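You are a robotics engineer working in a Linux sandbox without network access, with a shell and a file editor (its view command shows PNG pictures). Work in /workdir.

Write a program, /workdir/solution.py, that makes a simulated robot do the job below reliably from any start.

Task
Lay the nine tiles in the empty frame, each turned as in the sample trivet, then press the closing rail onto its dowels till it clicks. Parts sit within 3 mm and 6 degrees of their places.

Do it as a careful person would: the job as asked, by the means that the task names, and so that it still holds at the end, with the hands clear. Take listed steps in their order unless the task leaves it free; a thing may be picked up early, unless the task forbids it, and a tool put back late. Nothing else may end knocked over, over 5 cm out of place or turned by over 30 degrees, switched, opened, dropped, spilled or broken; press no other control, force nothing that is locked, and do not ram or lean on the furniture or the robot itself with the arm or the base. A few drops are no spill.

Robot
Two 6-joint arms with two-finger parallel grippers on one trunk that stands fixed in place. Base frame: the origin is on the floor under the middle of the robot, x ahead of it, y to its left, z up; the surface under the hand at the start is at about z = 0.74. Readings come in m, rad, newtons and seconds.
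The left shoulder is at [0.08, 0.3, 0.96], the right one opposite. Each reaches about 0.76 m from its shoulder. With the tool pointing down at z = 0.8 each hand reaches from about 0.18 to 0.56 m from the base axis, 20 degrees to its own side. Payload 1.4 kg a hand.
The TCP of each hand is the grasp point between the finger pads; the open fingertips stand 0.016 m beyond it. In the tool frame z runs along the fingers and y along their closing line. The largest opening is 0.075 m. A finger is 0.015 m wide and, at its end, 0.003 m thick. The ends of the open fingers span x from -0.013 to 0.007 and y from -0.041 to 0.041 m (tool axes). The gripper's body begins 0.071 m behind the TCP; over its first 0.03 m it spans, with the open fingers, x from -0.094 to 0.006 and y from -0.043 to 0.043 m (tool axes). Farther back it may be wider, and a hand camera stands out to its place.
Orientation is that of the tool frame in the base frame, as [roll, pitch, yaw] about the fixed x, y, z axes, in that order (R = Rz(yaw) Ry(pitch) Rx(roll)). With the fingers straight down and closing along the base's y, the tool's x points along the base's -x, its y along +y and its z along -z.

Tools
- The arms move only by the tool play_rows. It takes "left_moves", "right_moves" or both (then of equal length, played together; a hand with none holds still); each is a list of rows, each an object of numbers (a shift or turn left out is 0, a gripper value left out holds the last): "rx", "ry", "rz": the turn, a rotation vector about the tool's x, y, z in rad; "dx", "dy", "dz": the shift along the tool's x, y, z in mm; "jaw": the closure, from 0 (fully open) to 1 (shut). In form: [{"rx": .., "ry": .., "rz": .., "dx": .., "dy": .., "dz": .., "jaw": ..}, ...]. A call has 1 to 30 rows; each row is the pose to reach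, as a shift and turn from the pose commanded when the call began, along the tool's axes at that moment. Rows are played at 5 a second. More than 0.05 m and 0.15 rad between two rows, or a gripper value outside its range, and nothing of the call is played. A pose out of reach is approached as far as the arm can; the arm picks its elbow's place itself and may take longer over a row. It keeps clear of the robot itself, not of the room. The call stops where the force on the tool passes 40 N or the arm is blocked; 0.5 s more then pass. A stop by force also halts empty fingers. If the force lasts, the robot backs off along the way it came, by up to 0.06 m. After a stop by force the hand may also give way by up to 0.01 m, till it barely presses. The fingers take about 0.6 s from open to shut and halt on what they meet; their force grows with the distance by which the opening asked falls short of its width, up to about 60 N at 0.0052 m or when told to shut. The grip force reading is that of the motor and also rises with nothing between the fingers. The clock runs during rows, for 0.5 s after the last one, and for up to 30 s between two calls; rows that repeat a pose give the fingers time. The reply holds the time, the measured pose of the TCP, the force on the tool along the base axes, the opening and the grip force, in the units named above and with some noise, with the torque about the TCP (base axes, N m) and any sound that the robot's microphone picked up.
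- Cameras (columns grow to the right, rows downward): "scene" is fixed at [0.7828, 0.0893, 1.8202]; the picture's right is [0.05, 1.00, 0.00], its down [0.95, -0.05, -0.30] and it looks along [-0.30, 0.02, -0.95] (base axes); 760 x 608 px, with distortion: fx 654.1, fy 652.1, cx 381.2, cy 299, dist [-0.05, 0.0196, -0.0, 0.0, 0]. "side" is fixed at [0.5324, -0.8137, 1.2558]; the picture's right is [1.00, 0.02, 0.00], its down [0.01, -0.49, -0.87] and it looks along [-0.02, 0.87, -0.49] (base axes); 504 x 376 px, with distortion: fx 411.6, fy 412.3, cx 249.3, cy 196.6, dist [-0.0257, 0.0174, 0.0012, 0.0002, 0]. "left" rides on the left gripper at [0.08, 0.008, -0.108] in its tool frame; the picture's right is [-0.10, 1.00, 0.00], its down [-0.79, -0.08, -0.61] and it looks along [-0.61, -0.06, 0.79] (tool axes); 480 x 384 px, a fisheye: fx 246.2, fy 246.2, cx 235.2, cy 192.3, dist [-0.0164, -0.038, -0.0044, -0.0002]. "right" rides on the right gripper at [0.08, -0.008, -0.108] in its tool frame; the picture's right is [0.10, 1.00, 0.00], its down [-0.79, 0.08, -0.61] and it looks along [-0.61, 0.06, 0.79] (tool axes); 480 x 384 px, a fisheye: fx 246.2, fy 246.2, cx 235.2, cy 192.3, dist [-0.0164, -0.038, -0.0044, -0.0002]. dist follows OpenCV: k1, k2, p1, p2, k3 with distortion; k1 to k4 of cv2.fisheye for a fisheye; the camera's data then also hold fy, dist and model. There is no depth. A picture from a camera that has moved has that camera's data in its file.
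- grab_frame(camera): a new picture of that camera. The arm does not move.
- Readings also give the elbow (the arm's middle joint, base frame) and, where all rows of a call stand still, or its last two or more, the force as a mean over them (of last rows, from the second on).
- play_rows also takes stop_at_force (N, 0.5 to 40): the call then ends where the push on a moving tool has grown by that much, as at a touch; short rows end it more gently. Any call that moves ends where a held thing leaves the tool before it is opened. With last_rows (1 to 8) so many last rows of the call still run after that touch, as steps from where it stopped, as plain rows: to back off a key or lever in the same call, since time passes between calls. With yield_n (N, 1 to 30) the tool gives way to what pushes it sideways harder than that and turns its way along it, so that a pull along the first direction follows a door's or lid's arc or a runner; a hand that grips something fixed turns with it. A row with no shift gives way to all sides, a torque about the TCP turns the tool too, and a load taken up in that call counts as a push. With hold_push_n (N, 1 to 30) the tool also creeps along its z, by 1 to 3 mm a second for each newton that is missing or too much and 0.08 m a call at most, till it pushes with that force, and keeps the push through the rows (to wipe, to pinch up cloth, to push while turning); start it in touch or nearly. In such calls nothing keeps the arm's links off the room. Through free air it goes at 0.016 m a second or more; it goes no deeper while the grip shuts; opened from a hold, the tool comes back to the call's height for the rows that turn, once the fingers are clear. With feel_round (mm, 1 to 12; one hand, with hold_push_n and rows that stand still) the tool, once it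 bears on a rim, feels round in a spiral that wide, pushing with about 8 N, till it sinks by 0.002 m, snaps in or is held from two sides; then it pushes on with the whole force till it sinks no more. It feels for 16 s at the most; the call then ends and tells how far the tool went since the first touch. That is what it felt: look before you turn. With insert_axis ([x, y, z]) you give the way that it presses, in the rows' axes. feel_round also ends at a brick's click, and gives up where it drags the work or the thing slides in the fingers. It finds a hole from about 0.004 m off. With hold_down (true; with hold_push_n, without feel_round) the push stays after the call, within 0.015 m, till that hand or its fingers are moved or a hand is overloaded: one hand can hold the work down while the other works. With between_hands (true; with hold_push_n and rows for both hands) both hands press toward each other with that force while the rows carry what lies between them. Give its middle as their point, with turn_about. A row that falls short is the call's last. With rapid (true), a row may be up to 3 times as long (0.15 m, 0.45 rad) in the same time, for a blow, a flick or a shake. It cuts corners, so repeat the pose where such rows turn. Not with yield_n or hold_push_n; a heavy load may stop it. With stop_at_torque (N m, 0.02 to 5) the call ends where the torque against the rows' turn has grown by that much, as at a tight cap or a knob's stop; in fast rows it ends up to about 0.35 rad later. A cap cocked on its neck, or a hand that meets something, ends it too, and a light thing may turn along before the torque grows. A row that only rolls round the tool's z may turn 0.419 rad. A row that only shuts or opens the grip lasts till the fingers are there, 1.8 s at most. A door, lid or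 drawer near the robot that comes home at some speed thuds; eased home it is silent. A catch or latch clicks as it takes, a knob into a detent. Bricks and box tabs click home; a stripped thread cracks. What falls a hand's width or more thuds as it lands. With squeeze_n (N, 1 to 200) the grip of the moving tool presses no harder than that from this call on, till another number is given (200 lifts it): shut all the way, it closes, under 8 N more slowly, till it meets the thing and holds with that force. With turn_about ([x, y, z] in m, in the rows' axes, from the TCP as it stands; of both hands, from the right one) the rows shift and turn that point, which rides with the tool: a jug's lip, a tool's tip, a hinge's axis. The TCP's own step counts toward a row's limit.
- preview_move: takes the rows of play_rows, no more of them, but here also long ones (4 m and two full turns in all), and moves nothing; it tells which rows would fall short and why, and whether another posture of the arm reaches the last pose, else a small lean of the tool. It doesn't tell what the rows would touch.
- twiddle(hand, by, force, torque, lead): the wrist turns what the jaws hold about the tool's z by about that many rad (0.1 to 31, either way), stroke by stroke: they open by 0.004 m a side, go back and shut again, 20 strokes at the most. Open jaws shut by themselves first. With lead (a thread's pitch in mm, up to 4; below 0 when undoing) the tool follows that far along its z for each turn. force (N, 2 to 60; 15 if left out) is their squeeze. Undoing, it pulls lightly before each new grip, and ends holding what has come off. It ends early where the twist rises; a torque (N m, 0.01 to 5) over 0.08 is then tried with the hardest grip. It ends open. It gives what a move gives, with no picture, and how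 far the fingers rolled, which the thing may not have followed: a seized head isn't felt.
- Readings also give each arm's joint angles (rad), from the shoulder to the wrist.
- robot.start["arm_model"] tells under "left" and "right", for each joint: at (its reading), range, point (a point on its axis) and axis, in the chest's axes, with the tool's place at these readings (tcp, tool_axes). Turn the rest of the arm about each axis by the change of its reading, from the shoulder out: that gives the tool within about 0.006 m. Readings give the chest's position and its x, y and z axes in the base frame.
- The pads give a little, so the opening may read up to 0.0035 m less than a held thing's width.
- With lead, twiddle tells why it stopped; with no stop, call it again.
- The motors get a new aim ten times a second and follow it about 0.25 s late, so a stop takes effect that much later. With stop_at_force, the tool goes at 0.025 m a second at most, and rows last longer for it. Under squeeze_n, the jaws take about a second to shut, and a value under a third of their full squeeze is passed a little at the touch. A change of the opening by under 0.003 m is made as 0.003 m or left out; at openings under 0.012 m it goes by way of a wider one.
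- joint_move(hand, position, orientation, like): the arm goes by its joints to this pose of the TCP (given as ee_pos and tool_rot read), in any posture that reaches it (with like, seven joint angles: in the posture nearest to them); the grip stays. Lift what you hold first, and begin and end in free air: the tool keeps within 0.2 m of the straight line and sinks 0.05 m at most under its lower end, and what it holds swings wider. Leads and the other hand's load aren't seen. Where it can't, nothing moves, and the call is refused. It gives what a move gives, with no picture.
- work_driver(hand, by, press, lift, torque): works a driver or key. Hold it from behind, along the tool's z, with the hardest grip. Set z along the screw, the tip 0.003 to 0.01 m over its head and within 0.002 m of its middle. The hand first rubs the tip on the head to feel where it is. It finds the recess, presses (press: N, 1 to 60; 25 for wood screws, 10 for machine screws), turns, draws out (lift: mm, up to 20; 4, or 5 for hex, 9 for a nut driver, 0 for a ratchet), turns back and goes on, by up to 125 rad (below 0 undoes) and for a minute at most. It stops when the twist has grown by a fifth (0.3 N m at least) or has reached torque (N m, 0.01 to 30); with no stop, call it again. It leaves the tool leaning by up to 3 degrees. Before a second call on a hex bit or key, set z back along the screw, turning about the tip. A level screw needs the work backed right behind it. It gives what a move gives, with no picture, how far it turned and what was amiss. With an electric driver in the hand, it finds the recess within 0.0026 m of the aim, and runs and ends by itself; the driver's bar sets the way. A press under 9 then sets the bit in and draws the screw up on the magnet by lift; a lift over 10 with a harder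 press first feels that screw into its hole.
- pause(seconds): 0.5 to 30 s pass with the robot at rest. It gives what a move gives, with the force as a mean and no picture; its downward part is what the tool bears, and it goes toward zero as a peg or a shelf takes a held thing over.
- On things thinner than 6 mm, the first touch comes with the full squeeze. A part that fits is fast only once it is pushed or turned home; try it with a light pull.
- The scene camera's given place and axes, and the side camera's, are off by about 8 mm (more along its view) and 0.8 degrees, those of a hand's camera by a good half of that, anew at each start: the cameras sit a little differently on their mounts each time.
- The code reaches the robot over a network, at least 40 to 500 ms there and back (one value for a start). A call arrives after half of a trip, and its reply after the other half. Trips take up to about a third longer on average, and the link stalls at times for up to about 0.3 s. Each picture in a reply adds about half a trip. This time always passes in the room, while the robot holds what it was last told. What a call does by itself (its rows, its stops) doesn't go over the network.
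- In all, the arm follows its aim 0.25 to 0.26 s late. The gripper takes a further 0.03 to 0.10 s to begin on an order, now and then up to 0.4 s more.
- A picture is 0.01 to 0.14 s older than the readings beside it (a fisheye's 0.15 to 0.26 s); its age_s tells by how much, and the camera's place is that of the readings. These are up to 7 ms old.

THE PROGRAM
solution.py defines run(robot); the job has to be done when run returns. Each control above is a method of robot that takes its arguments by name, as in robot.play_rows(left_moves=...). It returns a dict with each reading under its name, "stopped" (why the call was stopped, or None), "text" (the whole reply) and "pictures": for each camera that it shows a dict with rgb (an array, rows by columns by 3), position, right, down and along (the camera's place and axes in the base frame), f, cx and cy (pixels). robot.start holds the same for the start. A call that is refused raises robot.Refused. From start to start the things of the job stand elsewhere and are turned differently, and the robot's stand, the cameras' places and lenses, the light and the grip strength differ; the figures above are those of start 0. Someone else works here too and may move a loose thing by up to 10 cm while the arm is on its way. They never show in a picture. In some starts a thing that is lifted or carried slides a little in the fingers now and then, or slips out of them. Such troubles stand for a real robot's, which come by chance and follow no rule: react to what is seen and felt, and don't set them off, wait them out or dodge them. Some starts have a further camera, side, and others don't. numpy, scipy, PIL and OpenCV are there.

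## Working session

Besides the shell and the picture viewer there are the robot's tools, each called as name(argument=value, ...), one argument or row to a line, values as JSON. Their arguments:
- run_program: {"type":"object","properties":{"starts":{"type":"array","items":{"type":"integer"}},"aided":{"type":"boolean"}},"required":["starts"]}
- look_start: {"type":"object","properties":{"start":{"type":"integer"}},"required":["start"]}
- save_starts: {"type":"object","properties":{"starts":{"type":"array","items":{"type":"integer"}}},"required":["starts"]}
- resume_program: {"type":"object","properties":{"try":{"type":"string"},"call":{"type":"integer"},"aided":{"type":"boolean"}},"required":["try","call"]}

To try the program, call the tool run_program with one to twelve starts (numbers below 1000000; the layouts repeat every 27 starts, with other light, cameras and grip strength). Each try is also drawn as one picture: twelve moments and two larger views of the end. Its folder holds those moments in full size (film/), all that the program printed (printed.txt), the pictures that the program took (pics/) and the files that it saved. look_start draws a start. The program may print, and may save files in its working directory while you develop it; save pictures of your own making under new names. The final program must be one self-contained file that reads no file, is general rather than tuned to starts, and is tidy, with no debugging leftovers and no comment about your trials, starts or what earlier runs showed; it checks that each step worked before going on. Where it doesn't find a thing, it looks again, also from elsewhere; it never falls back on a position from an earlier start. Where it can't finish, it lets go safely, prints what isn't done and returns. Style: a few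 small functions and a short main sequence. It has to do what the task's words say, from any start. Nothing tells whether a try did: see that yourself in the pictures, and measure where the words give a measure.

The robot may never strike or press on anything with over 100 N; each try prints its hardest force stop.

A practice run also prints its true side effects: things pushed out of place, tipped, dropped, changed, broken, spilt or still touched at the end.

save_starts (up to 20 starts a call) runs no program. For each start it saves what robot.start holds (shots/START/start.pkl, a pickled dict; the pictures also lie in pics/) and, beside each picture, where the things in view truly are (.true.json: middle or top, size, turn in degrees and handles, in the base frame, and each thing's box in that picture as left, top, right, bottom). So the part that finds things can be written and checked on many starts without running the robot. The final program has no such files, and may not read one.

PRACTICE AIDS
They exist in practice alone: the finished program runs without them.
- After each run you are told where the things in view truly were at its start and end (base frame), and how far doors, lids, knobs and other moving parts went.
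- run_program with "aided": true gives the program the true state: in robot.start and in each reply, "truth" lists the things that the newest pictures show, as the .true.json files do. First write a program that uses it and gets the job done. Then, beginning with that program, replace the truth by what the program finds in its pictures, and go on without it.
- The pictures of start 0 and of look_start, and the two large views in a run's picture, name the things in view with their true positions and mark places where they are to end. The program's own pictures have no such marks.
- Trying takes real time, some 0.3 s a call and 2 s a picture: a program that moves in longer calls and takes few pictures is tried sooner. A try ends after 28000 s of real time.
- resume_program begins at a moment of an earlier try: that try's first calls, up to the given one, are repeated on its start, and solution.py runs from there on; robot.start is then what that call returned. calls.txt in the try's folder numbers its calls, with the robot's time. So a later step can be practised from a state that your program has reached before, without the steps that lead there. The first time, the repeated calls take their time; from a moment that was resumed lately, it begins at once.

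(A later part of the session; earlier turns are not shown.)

run_program(
  starts=[120,121,122,123,124,125,126,127,128,129,130,131],
  aided=false,
)

```text
start 120: the program ran to its end; ended at 909 s after 482 calls; force stops 0; side effects: none; picture: runs/031_start120/film.png
truly, at the start (base frame, m): green tile middle [0.431, 0.248, 0.745], turned 21.0 degrees; yellow tile middle [0.396, -0.2, 0.745], turned -72.0 degrees; blue tile middle [0.342, -0.08, 0.745], turned 155.0 degrees; yellow tile middle [0.36, -0.371, 0.745], turned 8.0 degrees; blue tile middle [0.512, -0.349, 0.745], turned -50.0 degrees; yellow tile middle [0.534, 0.313, 0.745], turned 23.0 degrees; blue tile middle [0.676, 0.146, 0.745], turned -85.0 degrees; yellow tile middle [0.501, 0.14, 0.745], turned 152.0 degrees; blue tile middle [0.388, 0.123, 0.745], turned 63.0 degrees; closing rail middle [0.381, -0.277, 0.745], turned 176.0 degrees; empty trivet frame middle [0.53, -0.05, 0.75], turned -90.0 degrees
truly, at the end (base frame, m): green tile middle [0.532, -0.05, 0.756], turned 1.0 degrees; yellow tile middle [0.582, -0.049, 0.756], turned -89.0 degrees; blue tile middle [0.482, -0.101, 0.756], turned -180.0 degrees; yellow tile middle [0.532, 0.001, 0.756], turned 0.0 degrees; blue tile middle [0.582, -0.101, 0.756], turned -90.0 degrees; yellow tile middle [0.481, -0.05, 0.756], turned 91.0 degrees; blue tile middle [0.481, 0.001, 0.756], turned 90.0 degrees; yellow tile middle [0.532, -0.101, 0.756], turned -180.0 degrees; blue tile middle [0.582, 0.001, 0.756], turned 0.0 degrees; closing rail middle [0.446, -0.05, 0.757], turned -90.0 degrees
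.2] [7.3 7.9]
  874    gap asked 47.0 got 47.1 F 0.1
  876 STATE at call 469
  876    SEAT [ 0. -0.  2.  0. -0.  2.] [2. 2.]
  876 MAP frame (531.1 -56.8 750.0 y0.1 t0.0) missing [0, 0, 0, 0] call 469
  876 STEP press_rail right frame (531.1 -56.8 750.0 y0.1 t0.0) lean 0 -> None 
  884     p143 frame ag 0.91 [3.2 -3.0 -0.9 | -0.2 -0.5 -0.1]
  884     p143 rail ag 0.87 [-0.3 -0.0 0.1 | 0.9 0.1 -0.0]
  884    SEAT [-0.3 -0.1  1.9 -0.3  0.   2.2] [2.3 2. ]
  884    SEAT [-0.  -0.3  1.5 -0.   0.1  2. ] [2.1 1.5]
  884    SEAT [-0.  -0.3  1.5 -0.   0.1  2. ] [2.1 1.5]
  884    rail (-84.9 -0.0 12.8 y89.9 t0.2) off 2.1
  893    TEXT 474 ['heard: snap']
  896     p144 frame ag 0.87 [-0.1 -1.1 1.5 | -0.2 -0.1 -0.1]
  896     p144 rail ag 0.51 [-0.7 -0.4 -1.5 | 0.8 -0.9 0.4]
  896    SEAT [-0.8 -0.1  1.4 -0.7 -0.9 -0.8] [1.4 1.6]
  896    SEAT [-0.  -0.4  0.4 -0.  -0.2  0.6] [0.6 0.6]
  896    SEAT [-0.  -0.4  0.4 -0.  -0.2  0.6] [0.6 0.6]
  896    rail (-84.7 -0.0 11.5 y89.9 t0.1) off 0.6

start 121: the program ran to its end; ended at 918 s after 520 calls; force stops 0; side effects: none; picture: runs/031_start121/film.png
truly, at the start (base frame, m): green tile middle [0.523, 0.106, 0.745], turned 33.0 degrees; yellow tile middle [0.548, -0.222, 0.745], turned 162.0 degrees; blue tile middle [0.646, 0.215, 0.745], turned 150.0 degrees; yellow tile middle [0.325, -0.204, 0.745], turned 39.0 degrees; blue tile middle [0.604, -0.332, 0.745], turned -21.0 degrees; yellow tile middle [0.391, 0.113, 0.745], turned -15.0 degrees; blue tile middle [0.336, -0.104, 0.745], turned -170.0 degrees; yellow tile middle [0.417, 0.264, 0.745], turned -95.0 degrees; blue tile middle [0.549, 0.349, 0.745], turned 77.0 degrees; closing rail middle [0.308, -0.361, 0.745], turned 49.0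 degrees; empty trivet frame middle [0.48, -0.05, 0.75], turned -90.0 degrees
truly, at the end (base frame, m): green tile middle [0.482, -0.05, 0.756], turned 0.0 degrees; yellow tile middle [0.482, -0.102, 0.756], turned -180.0 degrees; blue tile middle [0.432, -0.102, 0.756], turned -180.0 degrees; yellow tile middle [0.482, 0.001, 0.756], turned 0.0 degrees; blue tile middle [0.532, 0.001, 0.756], turned 0.0 degrees; yellow tile middle [0.532, -0.052, 0.756], turned -90.0 degrees; blue tile middle [0.432, 0.001, 0.756], turned 90.0 degrees; yellow tile middle [0.432, -0.05, 0.756], turned 90.0 degrees; blue tile middle [0.532, -0.102, 0.756], turned -90.0 degrees; closing rail middle [0.396, -0.051, 0.757], turned 90.0 degrees
.6] [3.8 4.2]
  884    gap asked 47.0 got 46.7 F 0.0
  886 STATE at call 507
  886    SEAT [-0.  0.  2. -0.  0.  2.] [2. 2.]
  886 MAP frame (493.5 -63.3 750.0 y1.4 t0.0) missing [0, 0, 0, 0] call 507
  886 STEP press_rail right frame (493.5 -63.3 750.0 y1.4 t0.0) lean 0 -> None 
  894     p146 frame ag 0.90 [1.7 -2.4 -0.2 | 0.8 -0.3 -0.1]
  894     p146 rail ag 0.62 [-0.0 -0.2 -0.6 | 1.2 -0.1 0.0]
  894    SEAT [-0.  -0.1  1.6 -0.  -0.2  1.3] [1.3 1.6]
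  894    SEAT [-0.  -0.1  1.4 -0.  -0.   1.3] [1.3 1.4]
  894    SEAT [-0.  -0.1  1.4 -0.  -0.   1.3] [1.3 1.4]
  894    rail (-84.9 -0.0 12.3 y90.0 t0.0) off 1.4
  903    TEXT 512 ['heard: snap']
  906     p147 frame ag 0.85 [-0.2 -0.4 0.8 | -0.1 -0.0 -0.1]
  906     p147 rail ag 0.48 [-0.2 -0.3 -1.2 | 0.1 -0.0 0.1]
  906    SEAT [-0.2 -0.2  0.2 -0.2 -0.6  0. ] [0.6 0.4]
  906    SEAT [-0.  -0.3  0.1 -0.  -0.4  0.3] [0.5 0.3]
  906    SEAT [-0.  -0.3  0.1 -0.  -0.4  0.3] [0.5 0.3]
  906    rail (-84.7 -0.0 11.2 y90.0 t0.1) off 0.5

start 122: the program ran to its end; ended at 1085 s after 582 calls; force stops 0; side effects: none; picture: runs/031_start122/film.png
truly, at the start (base frame, m): green tile middle [0.385, -0.006, 0.745], turned -72.0 degrees; yellow tile middle [0.529, -0.245, 0.745], turned -77.0 degrees; blue tile middle [0.369, 0.081, 0.745], turned 155.0 degrees; yellow tile middle [0.639, -0.375, 0.745], turned -78.0 degrees; blue tile middle [0.719, -0.259, 0.745], turned 100.0 degrees; yellow tile middle [0.532, 0.269, 0.745], turned 61.0 degrees; blue tile middle [0.554, 0.112, 0.745], turned -175.0 degrees; yellow tile middle [0.68, -0.016, 0.745], turned 49.0 degrees; blue tile middle [0.274, 0.231, 0.745], turned -13.0 degrees; closing rail middle [0.4, -0.388, 0.745], turned 104.0 degrees; empty trivet frame middle [0.53, -0.1, 0.75], turned -90.0 degrees
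truly, at the end (base frame, m): green tile middle [0.532, -0.102, 0.756], turned -90.0 degrees; yellow tile middle [0.582, -0.103, 0.756], turned -90.0 degrees; blue tile middle [0.582, -0.05, 0.756], turned 0.0 degrees; yellow tile middle [0.532, -0.153, 0.756], turned 180.0 degrees; blue tile middle [0.482, -0.05, 0.756], turned 90.0 degrees; yellow tile middle [0.532, -0.05, 0.756], turned 0.0 degrees; blue tile middle [0.481, -0.152, 0.756], turned 180.0 degrees; yellow tile middle [0.481, -0.101, 0.756], turned 90.0 degrees; blue tile middle [0.582, -0.153, 0.756], turned -90.0 degrees; closing rail middle [0.446, -0.101, 0.757], turned -90.0 degrees
7.9] [7.9 7.9]
 1049    gap asked 47.0 got 47.1 F 0.0
 1051 STATE at call 568
 1051    SEAT [-0.  0.  2. -0.  0.  2.] [2. 2.]
 1051 MAP frame (517.3 -112.1 750.0 y-0.4 t0.0) missing [0, 0, 0, 0] call 568
 1051 STEP press_rail right frame (517.3 -112.1 750.0 y-0.4 t0.0) lean 0 -> None 
 1060     p173 frame ag 0.95 [1.5 -1.5 0.4 | 0.4 -0.4 -0.0]
 1060     p173 rail ag 0.81 [-0.0 -0.3 -0.3 | 0.2 0.0 0.0]
 1060    SEAT [-0.  -0.3  1.7 -0.  -0.3  1.8] [1.8 1.7]
 1060    SEAT [-0.  -0.3  1.6 -0.  -0.4  1.7] [1.7 1.6]
 1060    SEAT [-0.  -0.3  1.6 -0.  -0.4  1.7] [1.7 1.6]
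 1060    rail (-84.7 -0.0 12.7 y90.0 t0.0) off 1.7
 1070    TEXT 574 ['heard: snap']
 1073     p174 frame ag 0.90 [-1.7 1.7 1.1 | -0.1 -0.1 0.3]
 1073     p174 rail ag 0.49 [0.3 -0.1 -1.3 | -0.1 0.4 -0.2]
 1073    SEAT [ 0.3 -0.6 -0.3  0.4 -0.2  0.9] [1.  0.8]
 1073    SEAT [ 0.  -0.4  0.3  0.  -0.4  0.4] [0.6 0.5]
 1073    SEAT [ 0.  -0.4  0.3  0.  -0.4  0.4] [0.6 0.5]
 1073    rail (-84.6 0.0 11.3 y90.0 t0.0) off 0.6

start 123: the program ran to its end; ended at 1031 s after 585 calls; force stops 0; side effects: none; picture: runs/031_start123/film.png
truly, at the start (base frame, m): green tile middle [0.313, -0.024, 0.745], turned -145.0 degrees; yellow tile middle [0.392, -0.086, 0.745], turned 85.0 degrees; blue tile middle [0.489, 0.226, 0.745], turned 132.0 degrees; yellow tile middle [0.306, -0.24, 0.745], turned -149.0 degrees; blue tile middle [0.45, -0.267, 0.745], turned -10.0 degrees; yellow tile middle [0.578, 0.21, 0.745], turned -94.0 degrees; blue tile middle [0.705, 0.307, 0.745], turned -176.0 degrees; yellow tile middle [0.38, 0.237, 0.745], turned -55.0 degrees; blue tile middle [0.584, 0.387, 0.745], turned 11.0 degrees; closing rail middle [0.568, -0.138, 0.745], turned 18.0 degrees; empty trivet frame middle [0.48, 0.05, 0.75], turned -90.0 degrees
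truly, at the end (base frame, m): green tile middle [0.482, 0.049, 0.756], turned 180.0 degrees; yellow tile middle [0.482, -0.002, 0.756], turned 180.0 degrees; blue tile middle [0.431, -0.002, 0.756], turned 180.0 degrees; yellow tile middle [0.432, 0.05, 0.756], turned 90.0 degrees; blue tile middle [0.532, -0.002, 0.756], turned -90.0 degrees; yellow tile middle [0.532, 0.048, 0.756], turned -90.0 degrees; blue tile middle [0.431, 0.1, 0.756], turned 90.0 degrees; yellow tile middle [0.482, 0.1, 0.756], turned 0.0 degrees; blue tile middle [0.532, 0.1, 0.756], turned 0.0 degrees; closing rail middle [0.396, 0.049, 0.757], turned 90.0 degrees
  1.2  6.4] [6.7 7.1]
  988    gap asked 47.0 got 47.0 F 0.1
  990 STATE at call 570
  990    SEAT [-0. -0.  2. -0. -0.  2.] [2. 2.]
  990 MAP frame (471.4 53.0 750.0 y-0.2 t0.0) missing [0, 0, 0, 0] call 570
  990 STEP press_rail left frame (471.4 53.0 750.0 y-0.2 t0.0) lean 0 -> None 
 1006     p180 frame ag 0.91 [0.4 0.9 -0.1 | -0.4 0.1 0.0]
 1006     p180 rail ag 0.70 [-1.0 0.0 -0.5 | 0.3 -0.8 0.4]
 1006    SEAT [-1.   0.6  2.7 -1.  -0.5  0.3] [1.2 3. ]
 1006    SEAT [-0.  -0.3  0.9 -0.   0.2  1.6] [1.7 1. ]
 1006    SEAT [-0.  -0.3  0.9 -0.   0.2  1.6] [1.7 1. ]
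 1006    rail (-85.0 -0.0 12.3 y89.8 t0.2) off 1.7
 1015    TEXT 577 ['heard: snap']
 1018     p181 frame ag 0.90 [-0.3 1.6 0.2 | 0.1 0.2 0.1]
 1018     p181 rail ag 0.49 [-0.6 -0.2 -1.0 | 0.4 -0.8 0.3]
 1018    SEAT [-0.6  0.   1.1 -0.6 -0.4 -0.6] [1.  1.3]
 1018    SEAT [-0.  -0.3  0.2 -0.   0.   0.3] [0.3 0.4]
 1018    SEAT [-0.  -0.3  0.2 -0.   0.   0.3] [0.3 0.4]
 1018    rail (-84.8 -0.0 11.3 y89.9 t0.0) off 0.4

start 124: the program ran to its end; ended at 917 s after 552 calls; force stops 0; side effects: none; picture: runs/031_start124/film.png
truly, at the start (base frame, m): green tile middle [0.374, 0.336, 0.745], turned 73.0 degrees; yellow tile middle [0.531, -0.507, 0.745], turned 134.0 degrees; blue tile middle [0.318, 0.197, 0.745], turned -74.0 degrees; yellow tile middle [0.324, -0.179, 0.745], turned -71.0 degrees; blue tile middle [0.413, -0.364, 0.745], turned -142.0 degrees; yellow tile middle [0.401, 0.09, 0.745], turned -81.0 degrees; blue tile middle [0.672, 0.157, 0.745], turned -155.0 degrees; yellow tile middle [0.558, 0.119, 0.745], turned 155.0 degrees; blue tile middle [0.567, 0.222, 0.745], turned -88.0 degrees; closing rail middle [0.322, -0.287, 0.745], turned -179.0 degrees; empty trivet frame middle [0.48, -0.1, 0.75], turned -90.0 degrees
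truly, at the end (base frame, m): green tile middle [0.482, -0.1, 0.756], turned 90.0 degrees; yellow tile middle [0.432, -0.1, 0.756], turned 90.0 degrees; blue tile middle [0.431, -0.151, 0.756], turned 180.0 degrees; yellow tile middle [0.532, -0.101, 0.756], turned -90.0 degrees; blue tile middle [0.531, -0.151, 0.756], turned -90.0 degrees; yellow tile middle [0.481, -0.151, 0.756], turned 180.0 degrees; blue tile middle [0.431, -0.049, 0.756], turned 90.0 degrees; yellow tile middle [0.482, -0.049, 0.756], turned 0.0 degrees; blue tile middle [0.532, -0.049, 0.756], turned 0.0 degrees; closing rail middle [0.396, -0.1, 0.757], turned -90.0 degrees
1.2  4.9] [5.1 6.2]
  884    gap asked 47.0 got 47.0 F 0.1
  886 STATE at call 539
  886    SEAT [ 0. -0.  2.  0. -0.  2.] [2. 2.]
  886 MAP frame (473.8 -90.9 750.0 y0.5 t0.0) missing [0, 0, 0, 0] call 539
  886 STEP press_rail right frame (473.8 -90.9 750.0 y0.5 t0.0) lean 0 -> None 
  894     p179 frame ag 0.91 [2.0 -3.2 -0.9 | 0.2 0.6 -0.3]
  894     p179 rail ag 0.68 [0.4 -0.1 -0.8 | 1.0 0.6 -0.3]
  894    SEAT [ 0.4 -0.5  0.3  0.4  0.3  2.2] [2.2 0.7]
  894    SEAT [-0.  -0.1  0.9 -0.   0.2  1.5] [1.5 0.9]
  894    SEAT [-0.  -0.1  0.9 -0.   0.2  1.5] [1.5 0.9]
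  894    rail (-85.0 -0.0 12.2 y89.9 t0.2) off 1.5
  903    TEXT 544 ['heard: snap']
  905     p180 frame ag 0.87 [-1.5 1.3 0.4 | -0.2 0.0 0.3]
  905     p180 rail ag 0.49 [0.4 -0.1 -1.2 | -0.4 0.2 -0.1]
  905    SEAT [ 0.4 -0.3 -0.6  0.4  0.2  0.5] [0.7 0.8]
  905    SEAT [ 0.  -0.1  0.   0.  -0.   0. ] [0.  0.1]
  905    SEAT [ 0.  -0.1  0.   0.  -0.   0. ] [0.  0.1]
  905    rail (-84.9 0.0 11.0 y90.0 t0.0) off 0.1

start 125: the program ran to its end; ended at 1059 s after 620 calls; force stops 1, the hardest at 40 N; side effects: none; picture: runs/031_start125/film.png
truly, at the start (base frame, m): green tile middle [0.402, 0.199, 0.745], turned 125.0 degrees; yellow tile middle [0.432, -0.189, 0.745], turned -21.0 degrees; blue tile middle [0.501, 0.15, 0.745], turned 81.0 degrees; yellow tile middle [0.628, -0.161, 0.745], turned 52.0 degrees; blue tile middle [0.453, -0.35, 0.745], turned 97.0 degrees; yellow tile middle [0.703, 0.245, 0.745], turned -44.0 degrees; blue tile middle [0.308, 0.007, 0.745], turned 97.0 degrees; yellow tile middle [0.587, 0.289, 0.745], turned 142.0 degrees; blue tile middle [0.449, 0.319, 0.745], turned 63.0 degrees; closing rail middle [0.665, -0.303, 0.745], turned -128.0 degrees; empty trivet frame middle [0.48, 0.0, 0.75], turned -90.0 degrees
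truly, at the end (base frame, m): green tile middle [0.482, 0.0, 0.756], turned 89.0 degrees; yellow tile middle [0.532, 0.0, 0.756], turned -91.0 degrees; blue tile middle [0.532, 0.05, 0.756], turned 0.0 degrees; yellow tile middle [0.482, 0.051, 0.756], turned 0.0 degrees; blue tile middle [0.431, -0.051, 0.756], turned 180.0 degrees; yellow tile middle [0.431, -0.001, 0.756], turned 90.0 degrees; blue tile middle [0.532, -0.052, 0.756], turned -90.0 degrees; yellow tile middle [0.482, -0.052, 0.756], turned 180.0 degrees; blue tile middle [0.432, 0.051, 0.756], turned 90.0 degrees; closing rail middle [0.396, 0.0, 0.757], turned -90.0 degrees
.0 got 47.2 F 0.1
 1024 STATE at call 603
 1024    SEAT [-0. -0.  2. -0. -0.  2.] [2. 2.]
 1024 MAP frame (483.5 10.6 750.0 y-0.3 t0.0) missing [0, 0, 0, 0] call 603
 1024 STEP press_rail left frame (483.5 10.6 750.0 y-0.3 t0.0) lean 0 -> None 
 1032     p170 frame ag 0.90 [3.3 3.7 -1.9 | 0.2 0.2 0.3]
 1032     p170 rail ag 0.84 [-0.3 -0.1 -0.4 | -0.3 -0.3 0.1]
 1032    SEAT [-0.3  0.1  2.1 -0.3 -0.2  1.1] [1.2 2.1]
 1032    SEAT [-0.  -0.3  1.4 -0.  -0.   1.5] [1.5 1.5]
 1032    SEAT [-0.  -0.3  1.4 -0.  -0.   1.5] [1.5 1.5]
 1032    rail (-84.8 -0.0 12.4 y89.9 t0.0) off 1.5
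 1044    TEXT 611 ['heard: snap']
 1046     p171 frame ag 0.88 [-1.6 -0.8 1.8 | 0.4 -0.1 -0.2]
 1046     p171 rail ag 0.49 [-0.4 -0.1 -1.3 | 0.5 -0.5 0.0]
 1046    SEAT [-0.4 -0.4  0.9 -0.4 -0.2 -0.5] [0.7 1. ]
 1046    SEAT [-0.  -0.4  0.2 -0.  -0.1  0.1] [0.1 0.5]
 1046    SEAT [-0.  -0.4  0.2 -0.  -0.1  0.1] [0.1 0.5]
 1046    rail (-84.7 -0.0 11.1 y89.9 t0.1) off 0.5
 1048    gap asked 47.0 got 47.2 F 0.1

start 126: the program ran to its end; ended at 907 s after 494 calls; force stops 0; side effects: none; picture: runs/031_start126/film.png
truly, at the start (base frame, m): green tile middle [0.323, 0.393, 0.745], turned -48.0 degrees; yellow tile middle [0.613, -0.143, 0.745], turned -21.0 degrees; blue tile middle [0.463, 0.219, 0.745], turned 152.0 degrees; yellow tile middle [0.5, -0.292, 0.745], turned 155.0 degrees; blue tile middle [0.327, -0.105, 0.745], turned -162.0 degrees; yellow tile middle [0.66, 0.218, 0.745], turned -53.0 degrees; blue tile middle [0.634, 0.316, 0.745], turned 80.0 degrees; yellow tile middle [0.296, 0.269, 0.745], turned -127.0 degrees; blue tile middle [0.521, 0.306, 0.745], turned 139.0 degrees; closing rail middle [0.427, -0.204, 0.745], turned -88.0 degrees; empty trivet frame middle [0.48, 0.05, 0.75], turned -90.0 degrees
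truly, at the end (base frame, m): green tile middle [0.481, 0.051, 0.756], turned 0.0 degrees; yellow tile middle [0.532, 0.049, 0.756], turned -90.0 degrees; blue tile middle [0.531, -0.001, 0.756], turned -90.0 degrees; yellow tile middle [0.43, 0.049, 0.756], turned 90.0 degrees; blue tile middle [0.531, 0.101, 0.756], turned 0.0 degrees; yellow tile middle [0.481, 0.101, 0.756], turned 0.0 degrees; blue tile middle [0.431, 0.101, 0.756], turned 90.0 degrees; yellow tile middle [0.481, -0.001, 0.756], turned 180.0 degrees; blue tile middle [0.431, -0.001, 0.756], turned 180.0 degrees; closing rail middle [0.395, 0.05, 0.757], turned -90.0 degrees
0.9  0.8  6.6] [6.7 6.7]
  865    gap asked 47.0 got 46.8 F 0.1
  867 STATE at call 479
  867    SEAT [0. 0. 2. 0. 0. 2.] [2. 2.]
  867 MAP frame (481.7 58.9 750.0 y-0.2 t0.0) missing [0, 0, 0, 0] call 479
  867 STEP press_rail left frame (481.7 58.9 750.0 y-0.2 t0.0) lean 0 -> None 
  883     p144 frame ag 0.91 [0.2 1.4 -0.5 | -0.1 0.0 -0.1]
  883     p144 rail ag 0.69 [-0.2 -0.2 -0.6 | 1.0 0.1 0.0]
  883    SEAT [-0.2 -0.1  1.3 -0.2 -0.2  1.5] [1.6 1.3]
  883    SEAT [-0.  -0.1  0.9 -0.  -0.1  1.5] [1.5 1. ]
  883    SEAT [-0.  -0.1  0.9 -0.  -0.1  1.5] [1.5 1. ]
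  883    rail (-84.9 -0.0 12.2 y90.0 t0.2) off 1.5
  892    TEXT 486 ['heard: snap']
  894     p145 frame ag 0.89 [-1.0 -0.5 1.2 | 0.2 0.1 -0.1]
  894     p145 rail ag 0.52 [-0.7 -0.0 -1.2 | 0.2 -1.0 0.4]
  894    SEAT [-0.7  0.4  1.2 -0.7 -0.7 -1.2] [1.5 1.4]
  894    SEAT [-0.  -0.   0.2 -0.  -0.1 -0.1] [0.2 0.2]
  894    SEAT [-0.  -0.   0.2 -0.  -0.1 -0.1] [0.2 0.2]
  894    rail (-84.9 -0.0 11.0 y90.0 t0.1) off 0.2

start 127: the program ran to its end; ended at 1127 s after 589 calls; force stops 0; side effects: none; picture: runs/031_start127/film.png
truly, at the start (base frame, m): green tile middle [0.344, 0.197, 0.745], turned -20.0 degrees; yellow tile middle [0.746, -0.373, 0.745], turned 61.0 degrees; blue tile middle [0.56, 0.117, 0.745], turned -164.0 degrees; yellow tile middle [0.552, -0.285, 0.745], turned -64.0 degrees; blue tile middle [0.561, -0.377, 0.745], turned 56.0 degrees; yellow tile middle [0.334, 0.313, 0.745], turned 67.0 degrees; blue tile middle [0.766, 0.158, 0.745], turned -144.0 degrees; yellow tile middle [0.366, 0.027, 0.745], turned -84.0 degrees; blue tile middle [0.466, 0.159, 0.745], turned 113.0 degrees; closing rail middle [0.475, -0.398, 0.745], turned -84.0 degrees; empty trivet frame middle [0.53, -0.05, 0.75], turned -90.0 degrees
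truly, at the end (base frame, m): green tile middle [0.532, -0.052, 0.756], turned -90.0 degrees; yellow tile middle [0.481, -0.051, 0.756], turned 91.0 degrees; blue tile middle [0.482, -0.102, 0.756], turned 180.0 degrees; yellow tile middle [0.532, 0.0, 0.756], turned 0.0 degrees; blue tile middle [0.582, 0.0, 0.756], turned 0.0 degrees; yellow tile middle [0.532, -0.102, 0.756], turned 180.0 degrees; blue tile middle [0.481, 0.0, 0.756], turned 90.0 degrees; yellow tile middle [0.582, -0.051, 0.756], turned -90.0 degrees; blue tile middle [0.582, -0.102, 0.756], turned -90.0 degrees; closing rail middle [0.446, -0.051, 0.757], turned 90.0 degrees
 7.2] [7.2 7.7]
 1092    gap asked 47.0 got 47.1 F 0.1
 1094 STATE at call 575
 1094    SEAT [-0. -0.  2. -0. -0.  2.] [2. 2.]
 1094 MAP frame (543.5 -49.2 750.0 y0.4 t0.0) missing [0, 0, 0, 0] call 575
 1094 STEP press_rail right frame (543.5 -49.2 750.0 y0.4 t0.0) lean 0 -> None 
 1102     p167 frame ag 0.91 [2.2 -2.8 -0.6 | -0.5 0.0 -0.1]
 1102     p167 rail ag 0.87 [-0.3 0.1 -0.2 | -0.6 -0.5 0.4]
 1102    SEAT [-0.3  0.7  2.5 -0.3 -0.5  1.1] [1.3 2.6]
 1102    SEAT [-0.   0.3  1.9 -0.  -0.2  1.7] [1.7 1.9]
 1102    SEAT [-0.   0.3  1.9 -0.  -0.2  1.7] [1.7 1.9]
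 1102    rail (-85.0 -0.0 12.8 y90.2 t0.1) off 1.9
 1111    TEXT 580 ['heard: snap']
 1114     p168 frame ag 0.86 [0.1 -2.0 0.4 | -0.1 0.3 -0.2]
 1114     p168 rail ag 0.48 [0.0 -0.4 -1.6 | -0.0 0.1 -0.0]
 1114    SEAT [ 0.  -0.1  0.1  0.  -0.6  0.3] [0.6 0.1]
 1114    SEAT [-0.  -0.   0.2  0.  -0.5  0.4] [0.7 0.2]
 1114    SEAT [-0.  -0.   0.2  0.  -0.5  0.4] [0.7 0.2]
 1114    rail (-84.7 -0.0 11.3 y90.2 t0.1) off 0.7

start 128: the program ran to its end; ended at 979 s after 512 calls; force stops 0; side effects: none; picture: runs/031_start128/film.png
truly, at the start (base frame, m): green tile middle [0.632, 0.172, 0.745], turned -121.0 degrees; yellow tile middle [0.3, -0.038, 0.745], turned 23.0 degrees; blue tile middle [0.54, 0.3, 0.745], turned -135.0 degrees; yellow tile middle [0.333, -0.137, 0.745], turned 141.0 degrees; blue tile middle [0.436, -0.149, 0.745], turned 137.0 degrees; yellow tile middle [0.326, 0.196, 0.745], turned 73.0 degrees; blue tile middle [0.552, 0.401, 0.745], turned -159.0 degrees; yellow tile middle [0.394, 0.297, 0.745], turned 89.0 degrees; blue tile middle [0.407, 0.204, 0.745], turned -108.0 degrees; closing rail middle [0.569, -0.193, 0.745], turned -89.0 degrees; empty trivet frame middle [0.48, 0.05, 0.75], turned -90.0 degrees
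truly, at the end (base frame, m): green tile middle [0.482, 0.051, 0.756], turned -91.0 degrees; yellow tile middle [0.482, 0.101, 0.756], turned 0.0 degrees; blue tile middle [0.532, -0.001, 0.756], turned -90.0 degrees; yellow tile middle [0.482, -0.001, 0.756], turned 180.0 degrees; blue tile middle [0.532, 0.101, 0.756], turned 0.0 degrees; yellow tile middle [0.43, 0.05, 0.756], turned 89.0 degrees; blue tile middle [0.432, 0.101, 0.756], turned 90.0 degrees; yellow tile middle [0.532, 0.051, 0.756], turned -90.0 degrees; blue tile middle [0.432, -0.001, 0.756], turned 180.0 degrees; closing rail middle [0.396, 0.05, 0.757], turned -90.0 degrees
 3.8] [4.1 3.6]
  938    gap asked 47.0 got 47.1 F 0.1
  940 STATE at call 497
  940    SEAT [-0. -0.  2. -0. -0.  2.] [2. 2.]
  940 MAP frame (491.1 53.9 750.0 y-0.3 t0.0) missing [0, 0, 0, 0] call 497
  940 STEP press_rail left frame (491.1 53.9 750.0 y-0.3 t0.0) lean 0 -> None 
  956     p163 frame ag 0.93 [0.8 -0.2 0.6 | -0.2 -0.1 -0.2]
  956     p163 rail ag 0.72 [1.1 -0.1 -0.6 | -0.3 0.8 -0.3]
  956    SEAT [ 1.1 -0.5  0.2  1.1  0.3  2.6] [2.8 1.2]
  956    SEAT [ 0.   0.2  1.8  0.  -0.5  1. ] [1.1 1.8]
  956    SEAT [ 0.   0.2  1.8  0.  -0.5  1. ] [1.1 1.8]
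  956    rail (-84.8 0.0 12.4 y90.2 t0.3) off 1.8
  964    TEXT 504 ['heard: snap']
  967     p164 frame ag 0.90 [-0.7 -0.6 1.4 | 0.1 -0.0 -0.1]
  967     p164 rail ag 0.51 [-0.7 0.1 -1.2 | -0.4 -0.3 -0.0]
  967    SEAT [-0.6  0.2  1.1 -0.6 -0.3 -0.7] [1.  1.3]
  967    SEAT [-0.  -0.2  0.2 -0.   0.   0.3] [0.3 0.3]
  967    SEAT [-0.  -0.2  0.2 -0.   0.   0.3] [0.3 0.3]
  967    rail (-84.9 -0.0 11.2 y89.9 t0.0) off 0.3

start 129: the program ran to its end; ended at 1038 s after 568 calls; force stops 0; side effects: none; picture: runs/031_start129/film.png
truly, at the start (base frame, m): green tile middle [0.524, 0.457, 0.745], turned 101.0 degrees; yellow tile middle [0.474, -0.101, 0.745], turned 3.0 degrees; blue tile middle [0.328, 0.265, 0.745], turned -110.0 degrees; yellow tile middle [0.367, -0.159, 0.745], turned 12.0 degrees; blue tile middle [0.529, -0.289, 0.745], turned 130.0 degrees; yellow tile middle [0.495, 0.302, 0.745], turned 134.0 degrees; blue tile middle [0.728, 0.277, 0.745], turned 11.0 degrees; yellow tile middle [0.46, 0.198, 0.745], turned 135.0 degrees; blue tile middle [0.353, 0.46, 0.745], turned -178.0 degrees; closing rail middle [0.68, -0.173, 0.745], turned -41.0 degrees; empty trivet frame middle [0.48, 0.05, 0.75], turned -90.0 degrees
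truly, at the end (base frame, m): green tile middle [0.482, 0.05, 0.756], turned 90.0 degrees; yellow tile middle [0.532, 0.049, 0.756], turned -90.0 degrees; blue tile middle [0.532, -0.002, 0.756], turned -90.0 degrees; yellow tile middle [0.482, 0.101, 0.756], turned 0.0 degrees; blue tile middle [0.533, 0.101, 0.756], turned 0.0 degrees; yellow tile middle [0.432, 0.051, 0.756], turned 90.0 degrees; blue tile middle [0.432, 0.101, 0.756], turned 90.0 degrees; yellow tile middle [0.482, -0.001, 0.756], turned 180.0 degrees; blue tile middle [0.432, -0.001, 0.756], turned 180.0 degrees; closing rail middle [0.396, 0.05, 0.757], turned 90.0 degrees
  0.5  5.8] [5.9 8.4]
  996    gap asked 47.0 got 46.8 F 0.1
  998 STATE at call 553
  998    SEAT [0. 0. 2. 0. 0. 2.] [2. 2.]
  998 MAP frame (490.2 50.1 750.0 y-0.4 t0.0) missing [0, 0, 0, 0] call 553
  998 STEP press_rail left frame (490.2 50.1 750.0 y-0.4 t0.0) lean 0 -> None 
 1014     p156 frame ag 0.91 [-0.6 0.1 -0.2 | -0.2 -0.1 -0.3]
 1014     p156 rail ag 0.81 [-0.2 -0.2 -0.6 | 0.2 -0.3 0.2]
 1014    SEAT [-0.2  0.1  1.8 -0.2 -0.5  1. ] [1.2 1.8]
 1014    SEAT [-0.  -0.1  1.4 -0.  -0.4  1.3] [1.3 1.4]
 1014    SEAT [-0.  -0.1  1.4 -0.  -0.4  1.3] [1.3 1.4]
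 1014    rail (-84.8 -0.0 12.3 y90.1 t0.0) off 1.4
 1023    TEXT 560 ['heard: snap']
 1025     p157 frame ag 0.90 [-0.4 0.2 1.7 | 0.2 -0.0 -0.1]
 1025     p157 rail ag 0.49 [-0.9 -0.2 -1.3 | 0.3 -0.7 0.4]
 1025    SEAT [-0.9  0.3  1.2 -0.9 -1.1 -1.1] [1.8 1.5]
 1025    SEAT [-0.  -0.5 -0.2 -0.  -0.4  0.2] [0.4 0.5]
 1025    SEAT [-0.  -0.5 -0.2 -0.  -0.4  0.2] [0.4 0.5]
 1025    rail (-84.6 -0.0 11.0 y90.0 t0.1) off 0.5

start 130: the program ran to its end; ended at 1054 s after 593 calls; force stops 0; side effects: none; picture: runs/031_start130/film.png
truly, at the start (base frame, m): green tile middle [0.491, 0.279, 0.745], turned 157.0 degrees; yellow tile middle [0.478, -0.15, 0.745], turned 100.0 degrees; blue tile middle [0.494, 0.394, 0.745], turned -129.0 degrees; yellow tile middle [0.649, -0.139, 0.745], turned -135.0 degrees; blue tile middle [0.632, -0.267, 0.745], turned 39.0 degrees; yellow tile middle [0.259, 0.271, 0.745], turned 174.0 degrees; blue tile middle [0.596, 0.235, 0.745], turned 12.0 degrees; yellow tile middle [0.3, 0.137, 0.745], turned 171.0 degrees; blue tile middle [0.396, 0.427, 0.745], turned -47.0 degrees; closing rail middle [0.301, -0.261, 0.745], turned 52.0 degrees; empty trivet frame middle [0.48, 0.05, 0.75], turned -90.0 degrees
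truly, at the end (base frame, m): green tile middle [0.483, 0.05, 0.756], turned 179.0 degrees; yellow tile middle [0.482, -0.001, 0.756], turned 179.0 degrees; blue tile middle [0.532, -0.001, 0.756], turned -91.0 degrees; yellow tile middle [0.433, 0.05, 0.756], turned 89.0 degrees; blue tile middle [0.433, 0.102, 0.756], turned 89.0 degrees; yellow tile middle [0.483, 0.102, 0.756], turned -1.0 degrees; blue tile middle [0.533, 0.101, 0.756], turned -1.0 degrees; yellow tile middle [0.533, 0.05, 0.756], turned -91.0 degrees; blue tile middle [0.432, 0.0, 0.756], turned 179.0 degrees; closing rail middle [0.397, 0.051, 0.757], turned 90.0 degrees
   7.2] [7.2 7.9]
 1014    gap asked 47.0 got 47.1 F 0.1
 1015 STATE at call 578
 1015    SEAT [-0. -0.  2. -0. -0.  2.] [2. 2.]
 1015 MAP frame (479.1 25.7 750.0 y-0.7 t0.0) missing [0, 0, 0, 0] call 578
 1015 STEP press_rail left frame (479.1 25.7 750.0 y-0.7 t0.0) lean 0 -> None 
 1031     p170 frame ag 0.92 [-0.2 0.3 -0.2 | -0.1 0.1 -0.0]
 1031     p170 rail ag 0.79 [-0.1 -0.0 -0.5 | 0.3 -0.4 0.2]
 1031    SEAT [-0.1  0.2  2.1 -0.1 -0.3  0.9] [0.9 2.1]
 1031    SEAT [ 0.   0.1  1.8  0.  -0.2  1. ] [1.  1.8]
 1031    SEAT [ 0.   0.1  1.8  0.  -0.2  1. ] [1.  1.8]
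 1031    rail (-85.0 0.0 12.4 y90.1 t0.3) off 1.8
 1039    TEXT 585 ['heard: snap']
 1042     p171 frame ag 0.86 [-0.0 1.2 1.3 | 0.1 -0.0 0.1]
 1042     p171 rail ag 0.47 [-0.3 -0.3 -1.2 | -0.1 -0.0 0.0]
 1042    SEAT [-0.2 -0.2  0.7 -0.2 -0.5 -0.2] [0.6 0.7]
 1042    SEAT [-0.  -0.3  0.3 -0.  -0.4  0.2] [0.4 0.5]
 1042    SEAT [-0.  -0.3  0.3 -0.  -0.4  0.2] [0.4 0.5]
 1042    rail (-84.6 -0.0 11.3 y90.0 t0.0) off 0.5

start 131: the program ran to its end; ended at 937 s after 526 calls; force stops 0; side effects: none; picture: runs/031_start131/film.png
truly, at the start (base frame, m): green tile middle [0.681, -0.023, 0.745], turned 11.0 degrees; yellow tile middle [0.564, -0.323, 0.745], turned 151.0 degrees; blue tile middle [0.391, 0.002, 0.745], turned 173.0 degrees; yellow tile middle [0.691, -0.343, 0.745], turned -38.0 degrees; blue tile middle [0.597, -0.417, 0.745], turned 3.0 degrees; yellow tile middle [0.484, 0.03, 0.745], turned 178.0 degrees; blue tile middle [0.338, -0.102, 0.745], turned 112.0 degrees; yellow tile middle [0.737, 0.145, 0.745], turned -105.0 degrees; blue tile middle [0.321, 0.091, 0.745], turned 127.0 degrees; closing rail middle [0.389, -0.357, 0.745], turned -116.0 degrees; empty trivet frame middle [0.53, -0.15, 0.75], turned -90.0 degrees
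truly, at the end (base frame, m): green tile middle [0.532, -0.151, 0.756], turned 0.0 degrees; yellow tile middle [0.582, -0.15, 0.756], turned -90.0 degrees; blue tile middle [0.581, -0.201, 0.756], turned -90.0 degrees; yellow tile middle [0.532, -0.099, 0.756], turned 0.0 degrees; blue tile middle [0.482, -0.099, 0.756], turned 90.0 degrees; yellow tile middle [0.531, -0.202, 0.756], turned 180.0 degrees; blue tile middle [0.582, -0.099, 0.756], turned 0.0 degrees; yellow tile middle [0.482, -0.149, 0.756], turned 90.0 degrees; blue tile middle [0.481, -0.201, 0.756], turned 180.0 degrees; closing rail middle [0.446, -0.15, 0.757], turned 90.0 degrees
 5.3] [5.5 4.2]
  904    gap asked 47.0 got 46.9 F 0.0
  906 STATE at call 512
  906    SEAT [ 0. -0.  2.  0. -0.  2.] [2. 2.]
  906 MAP frame (511.6 -156.5 750.0 y-0.8 t0.0) missing [0, 0, 0, 0] call 512
  906 STEP press_rail right frame (511.6 -156.5 750.0 y-0.8 t0.0) lean 0 -> None 
  915     p153 frame ag 0.92 [2.4 2.1 1.2 | 0.5 -0.5 -0.1]
  915     p153 rail ag 0.71 [-0.4 -0.3 -0.8 | 1.0 -0.1 0.1]
  915    SEAT [-0.4 -0.1  1.4 -0.4 -0.5  0.9] [1.2 1.4]
  915    SEAT [-0.  -0.3  0.8 -0.  -0.2  1.5] [1.5 0.8]
  915    SEAT [-0.  -0.3  0.8 -0.  -0.2  1.5] [1.5 0.8]
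  915    rail (-84.8 -0.0 12.2 y90.0 t0.3) off 1.5
  924    TEXT 518 ['heard: snap']
  926     p154 frame ag 0.93 [-0.8 0.5 1.5 | 0.0 0.1 0.0]
  926     p154 rail ag 0.47 [-0.4 -0.0 -1.3 | 0.5 -0.6 0.3]
  926    SEAT [-0.4  0.1  0.4 -0.4 -0.6 -0.6] [0.9 0.6]
  926    SEAT [-0.  -0.1 -0.1 -0.  -0.1  0.1] [0.2 0.1]
  926    SEAT [-0.  -0.1 -0.1 -0.  -0.1  0.1] [0.2 0.1]
  926    rail (-84.9 -0.0 11.0 y90.0 t0.1) off 0.2
```

```bash
cd /workdir; grep -H "Trying again\|Not done\|Stopping\|thud" runs/031_*/printed.txt | cut -c1-200; grep -n -B12 -A12 "passed its limit" runs/031_start125/printed.txt | cut -c1-200
```

```text
runs/031_start125/printed.txt:Trying again: the fingers did not get down beside the rail.
runs/031_start125/printed.txt:Trying again: the right arm stopped: stopped in row 8 (right hand): the force on the tool passed its limit at 40 N (the readings are from after the stop); the commanded p
runs/031_start127/printed.txt:Trying again: the right arm stopped: stopped in row 3 (right hand): the held thing left the tool; the commanded pose is now the measured one.
runs/031_start128/printed.txt:Trying again: the right arm does not reach a place.
runs/031_start130/printed.txt:Trying again: the left arm stopped: stopped in row 12 (left hand): the held thing left the tool; the commanded pose is now the measured one.
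runs/031_start130/printed.txt:Trying again: the green tile does not lie where it was.
runs/031_start130/printed.txt:Trying again: the right arm stopped: stopped in row 6 (right hand): the held thing left the tool; the commanded pose is now the measured one.
467-  912     p153 frame ag 0.92 [-0.3 -0.1 0.2 | -0.0 -0.0 -0.0]
468-  912     p153 blue tile ag 0.88 [-0.5 2.3 1.9 | 0.9 0.9 -0.1]
469-  912     p153 blue tile ag 0.98 [-0.3 0.1 -0.2 | -0.2 -0.1 0.1]
470-  912     p153 yellow tile ag 0.96 [-0.1 -1.3 -1.1 | -0.9 0.4 -0.3]
471-  912    tile (-48.9 51.4 11.0 y89.9 t0.0) (-49.5 -51.3 11.0 y-180.0 t0.0) (-50.2 -0.8 11.0 y90.5 t0.0) tips [-129.4   -0.4   61.2]
472-  912 MAP frame (483.5 10.6 750.0 y-0.2 t0.0) missing [0, 0, 0, 0] call 541
473-  912 STEP put_down right rail (665.1 -282.3 751.0 y51.8 t0.0) lean 30 -> None (260.0 0.0 751.0 y90.1 t0.0)
474-  929     p154 rail ag 0.79 [0.2 4.7 -0.4 | 2.1 -0.2 0.0]
475-  931     p155 rail ag 0.64 [-1.5 -1.1 -0.6 | -1.3 -0.1 -0.3]
476-  933    gap asked 41.0 got 41.0 F 0.0
477-  944     p156 rail ag 0.87 [0.1 -0.1 -0.6 | 0.2 1.3 -0.1]
478-  944    grip (-64.9 -0.0 -5.4 y-0.8 t148.7) gap 16.0 F 27.7
479:  953    TEXT 558 ['stopped in row 8 (right hand): the force on the tool passed its limit at 40 N (the readings are from after the stop); the commanded pose is now the measured one']
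480:Trying again: the right arm stopped: stopped in row 8 (right hand): the force on the tool passed its limit at 40 N (the readings are from after the stop); the commanded pose is now the measured on
481-  963    gap asked 38.8 got 39.0 F 0.0
482-  971 STATE at call 567
483-  979     p158 frame ag 0.92 [0.3 0.3 -0.8 | 0.1 0.1 0.0]
484-  979     p158 blue tile ag 0.88 [-0.2 1.8 1.5 | 0.9 0.8 -0.1]
485-  979     p158 blue tile ag 0.98 [-0.3 0.1 -0.3 | -0.2 0.0 0.0]
486-  979     p158 yellow tile ag 0.96 [-0.0 -1.0 -0.9 | -0.4 0.5 -0.2]
487-  979    tile (-48.8 51.5 11.0 y89.8 t0.0) (-49.5 -51.3 11.0 y180.0 t0.0) (-50.2 -0.8 11.0 y90.5 t0.0) tips [-129.    -0.8   61.4]
488-  979 MAP frame (483.5 10.6 750.0 y-0.3 t0.0) missing [0, 0, 0, 0] call 570
489-  979 STEP set_rail left rail (281.2 -8.6 751.0 y-90.1 t0.0) lean 0 -> None (-85.0 0.0 11.0 y-90.0 t0.0)
490-  986     p159 rail ag 0.79 [3.7 -8.2 3.3 | 0.8 1.1 -0.5]
491-  988     p160 rail ag 0.75 [-0.2 0.1 0.1 | -0.2 0.1 -0.1]
492-  991    gap asked 41.0 got 40.6 F 0.1
```

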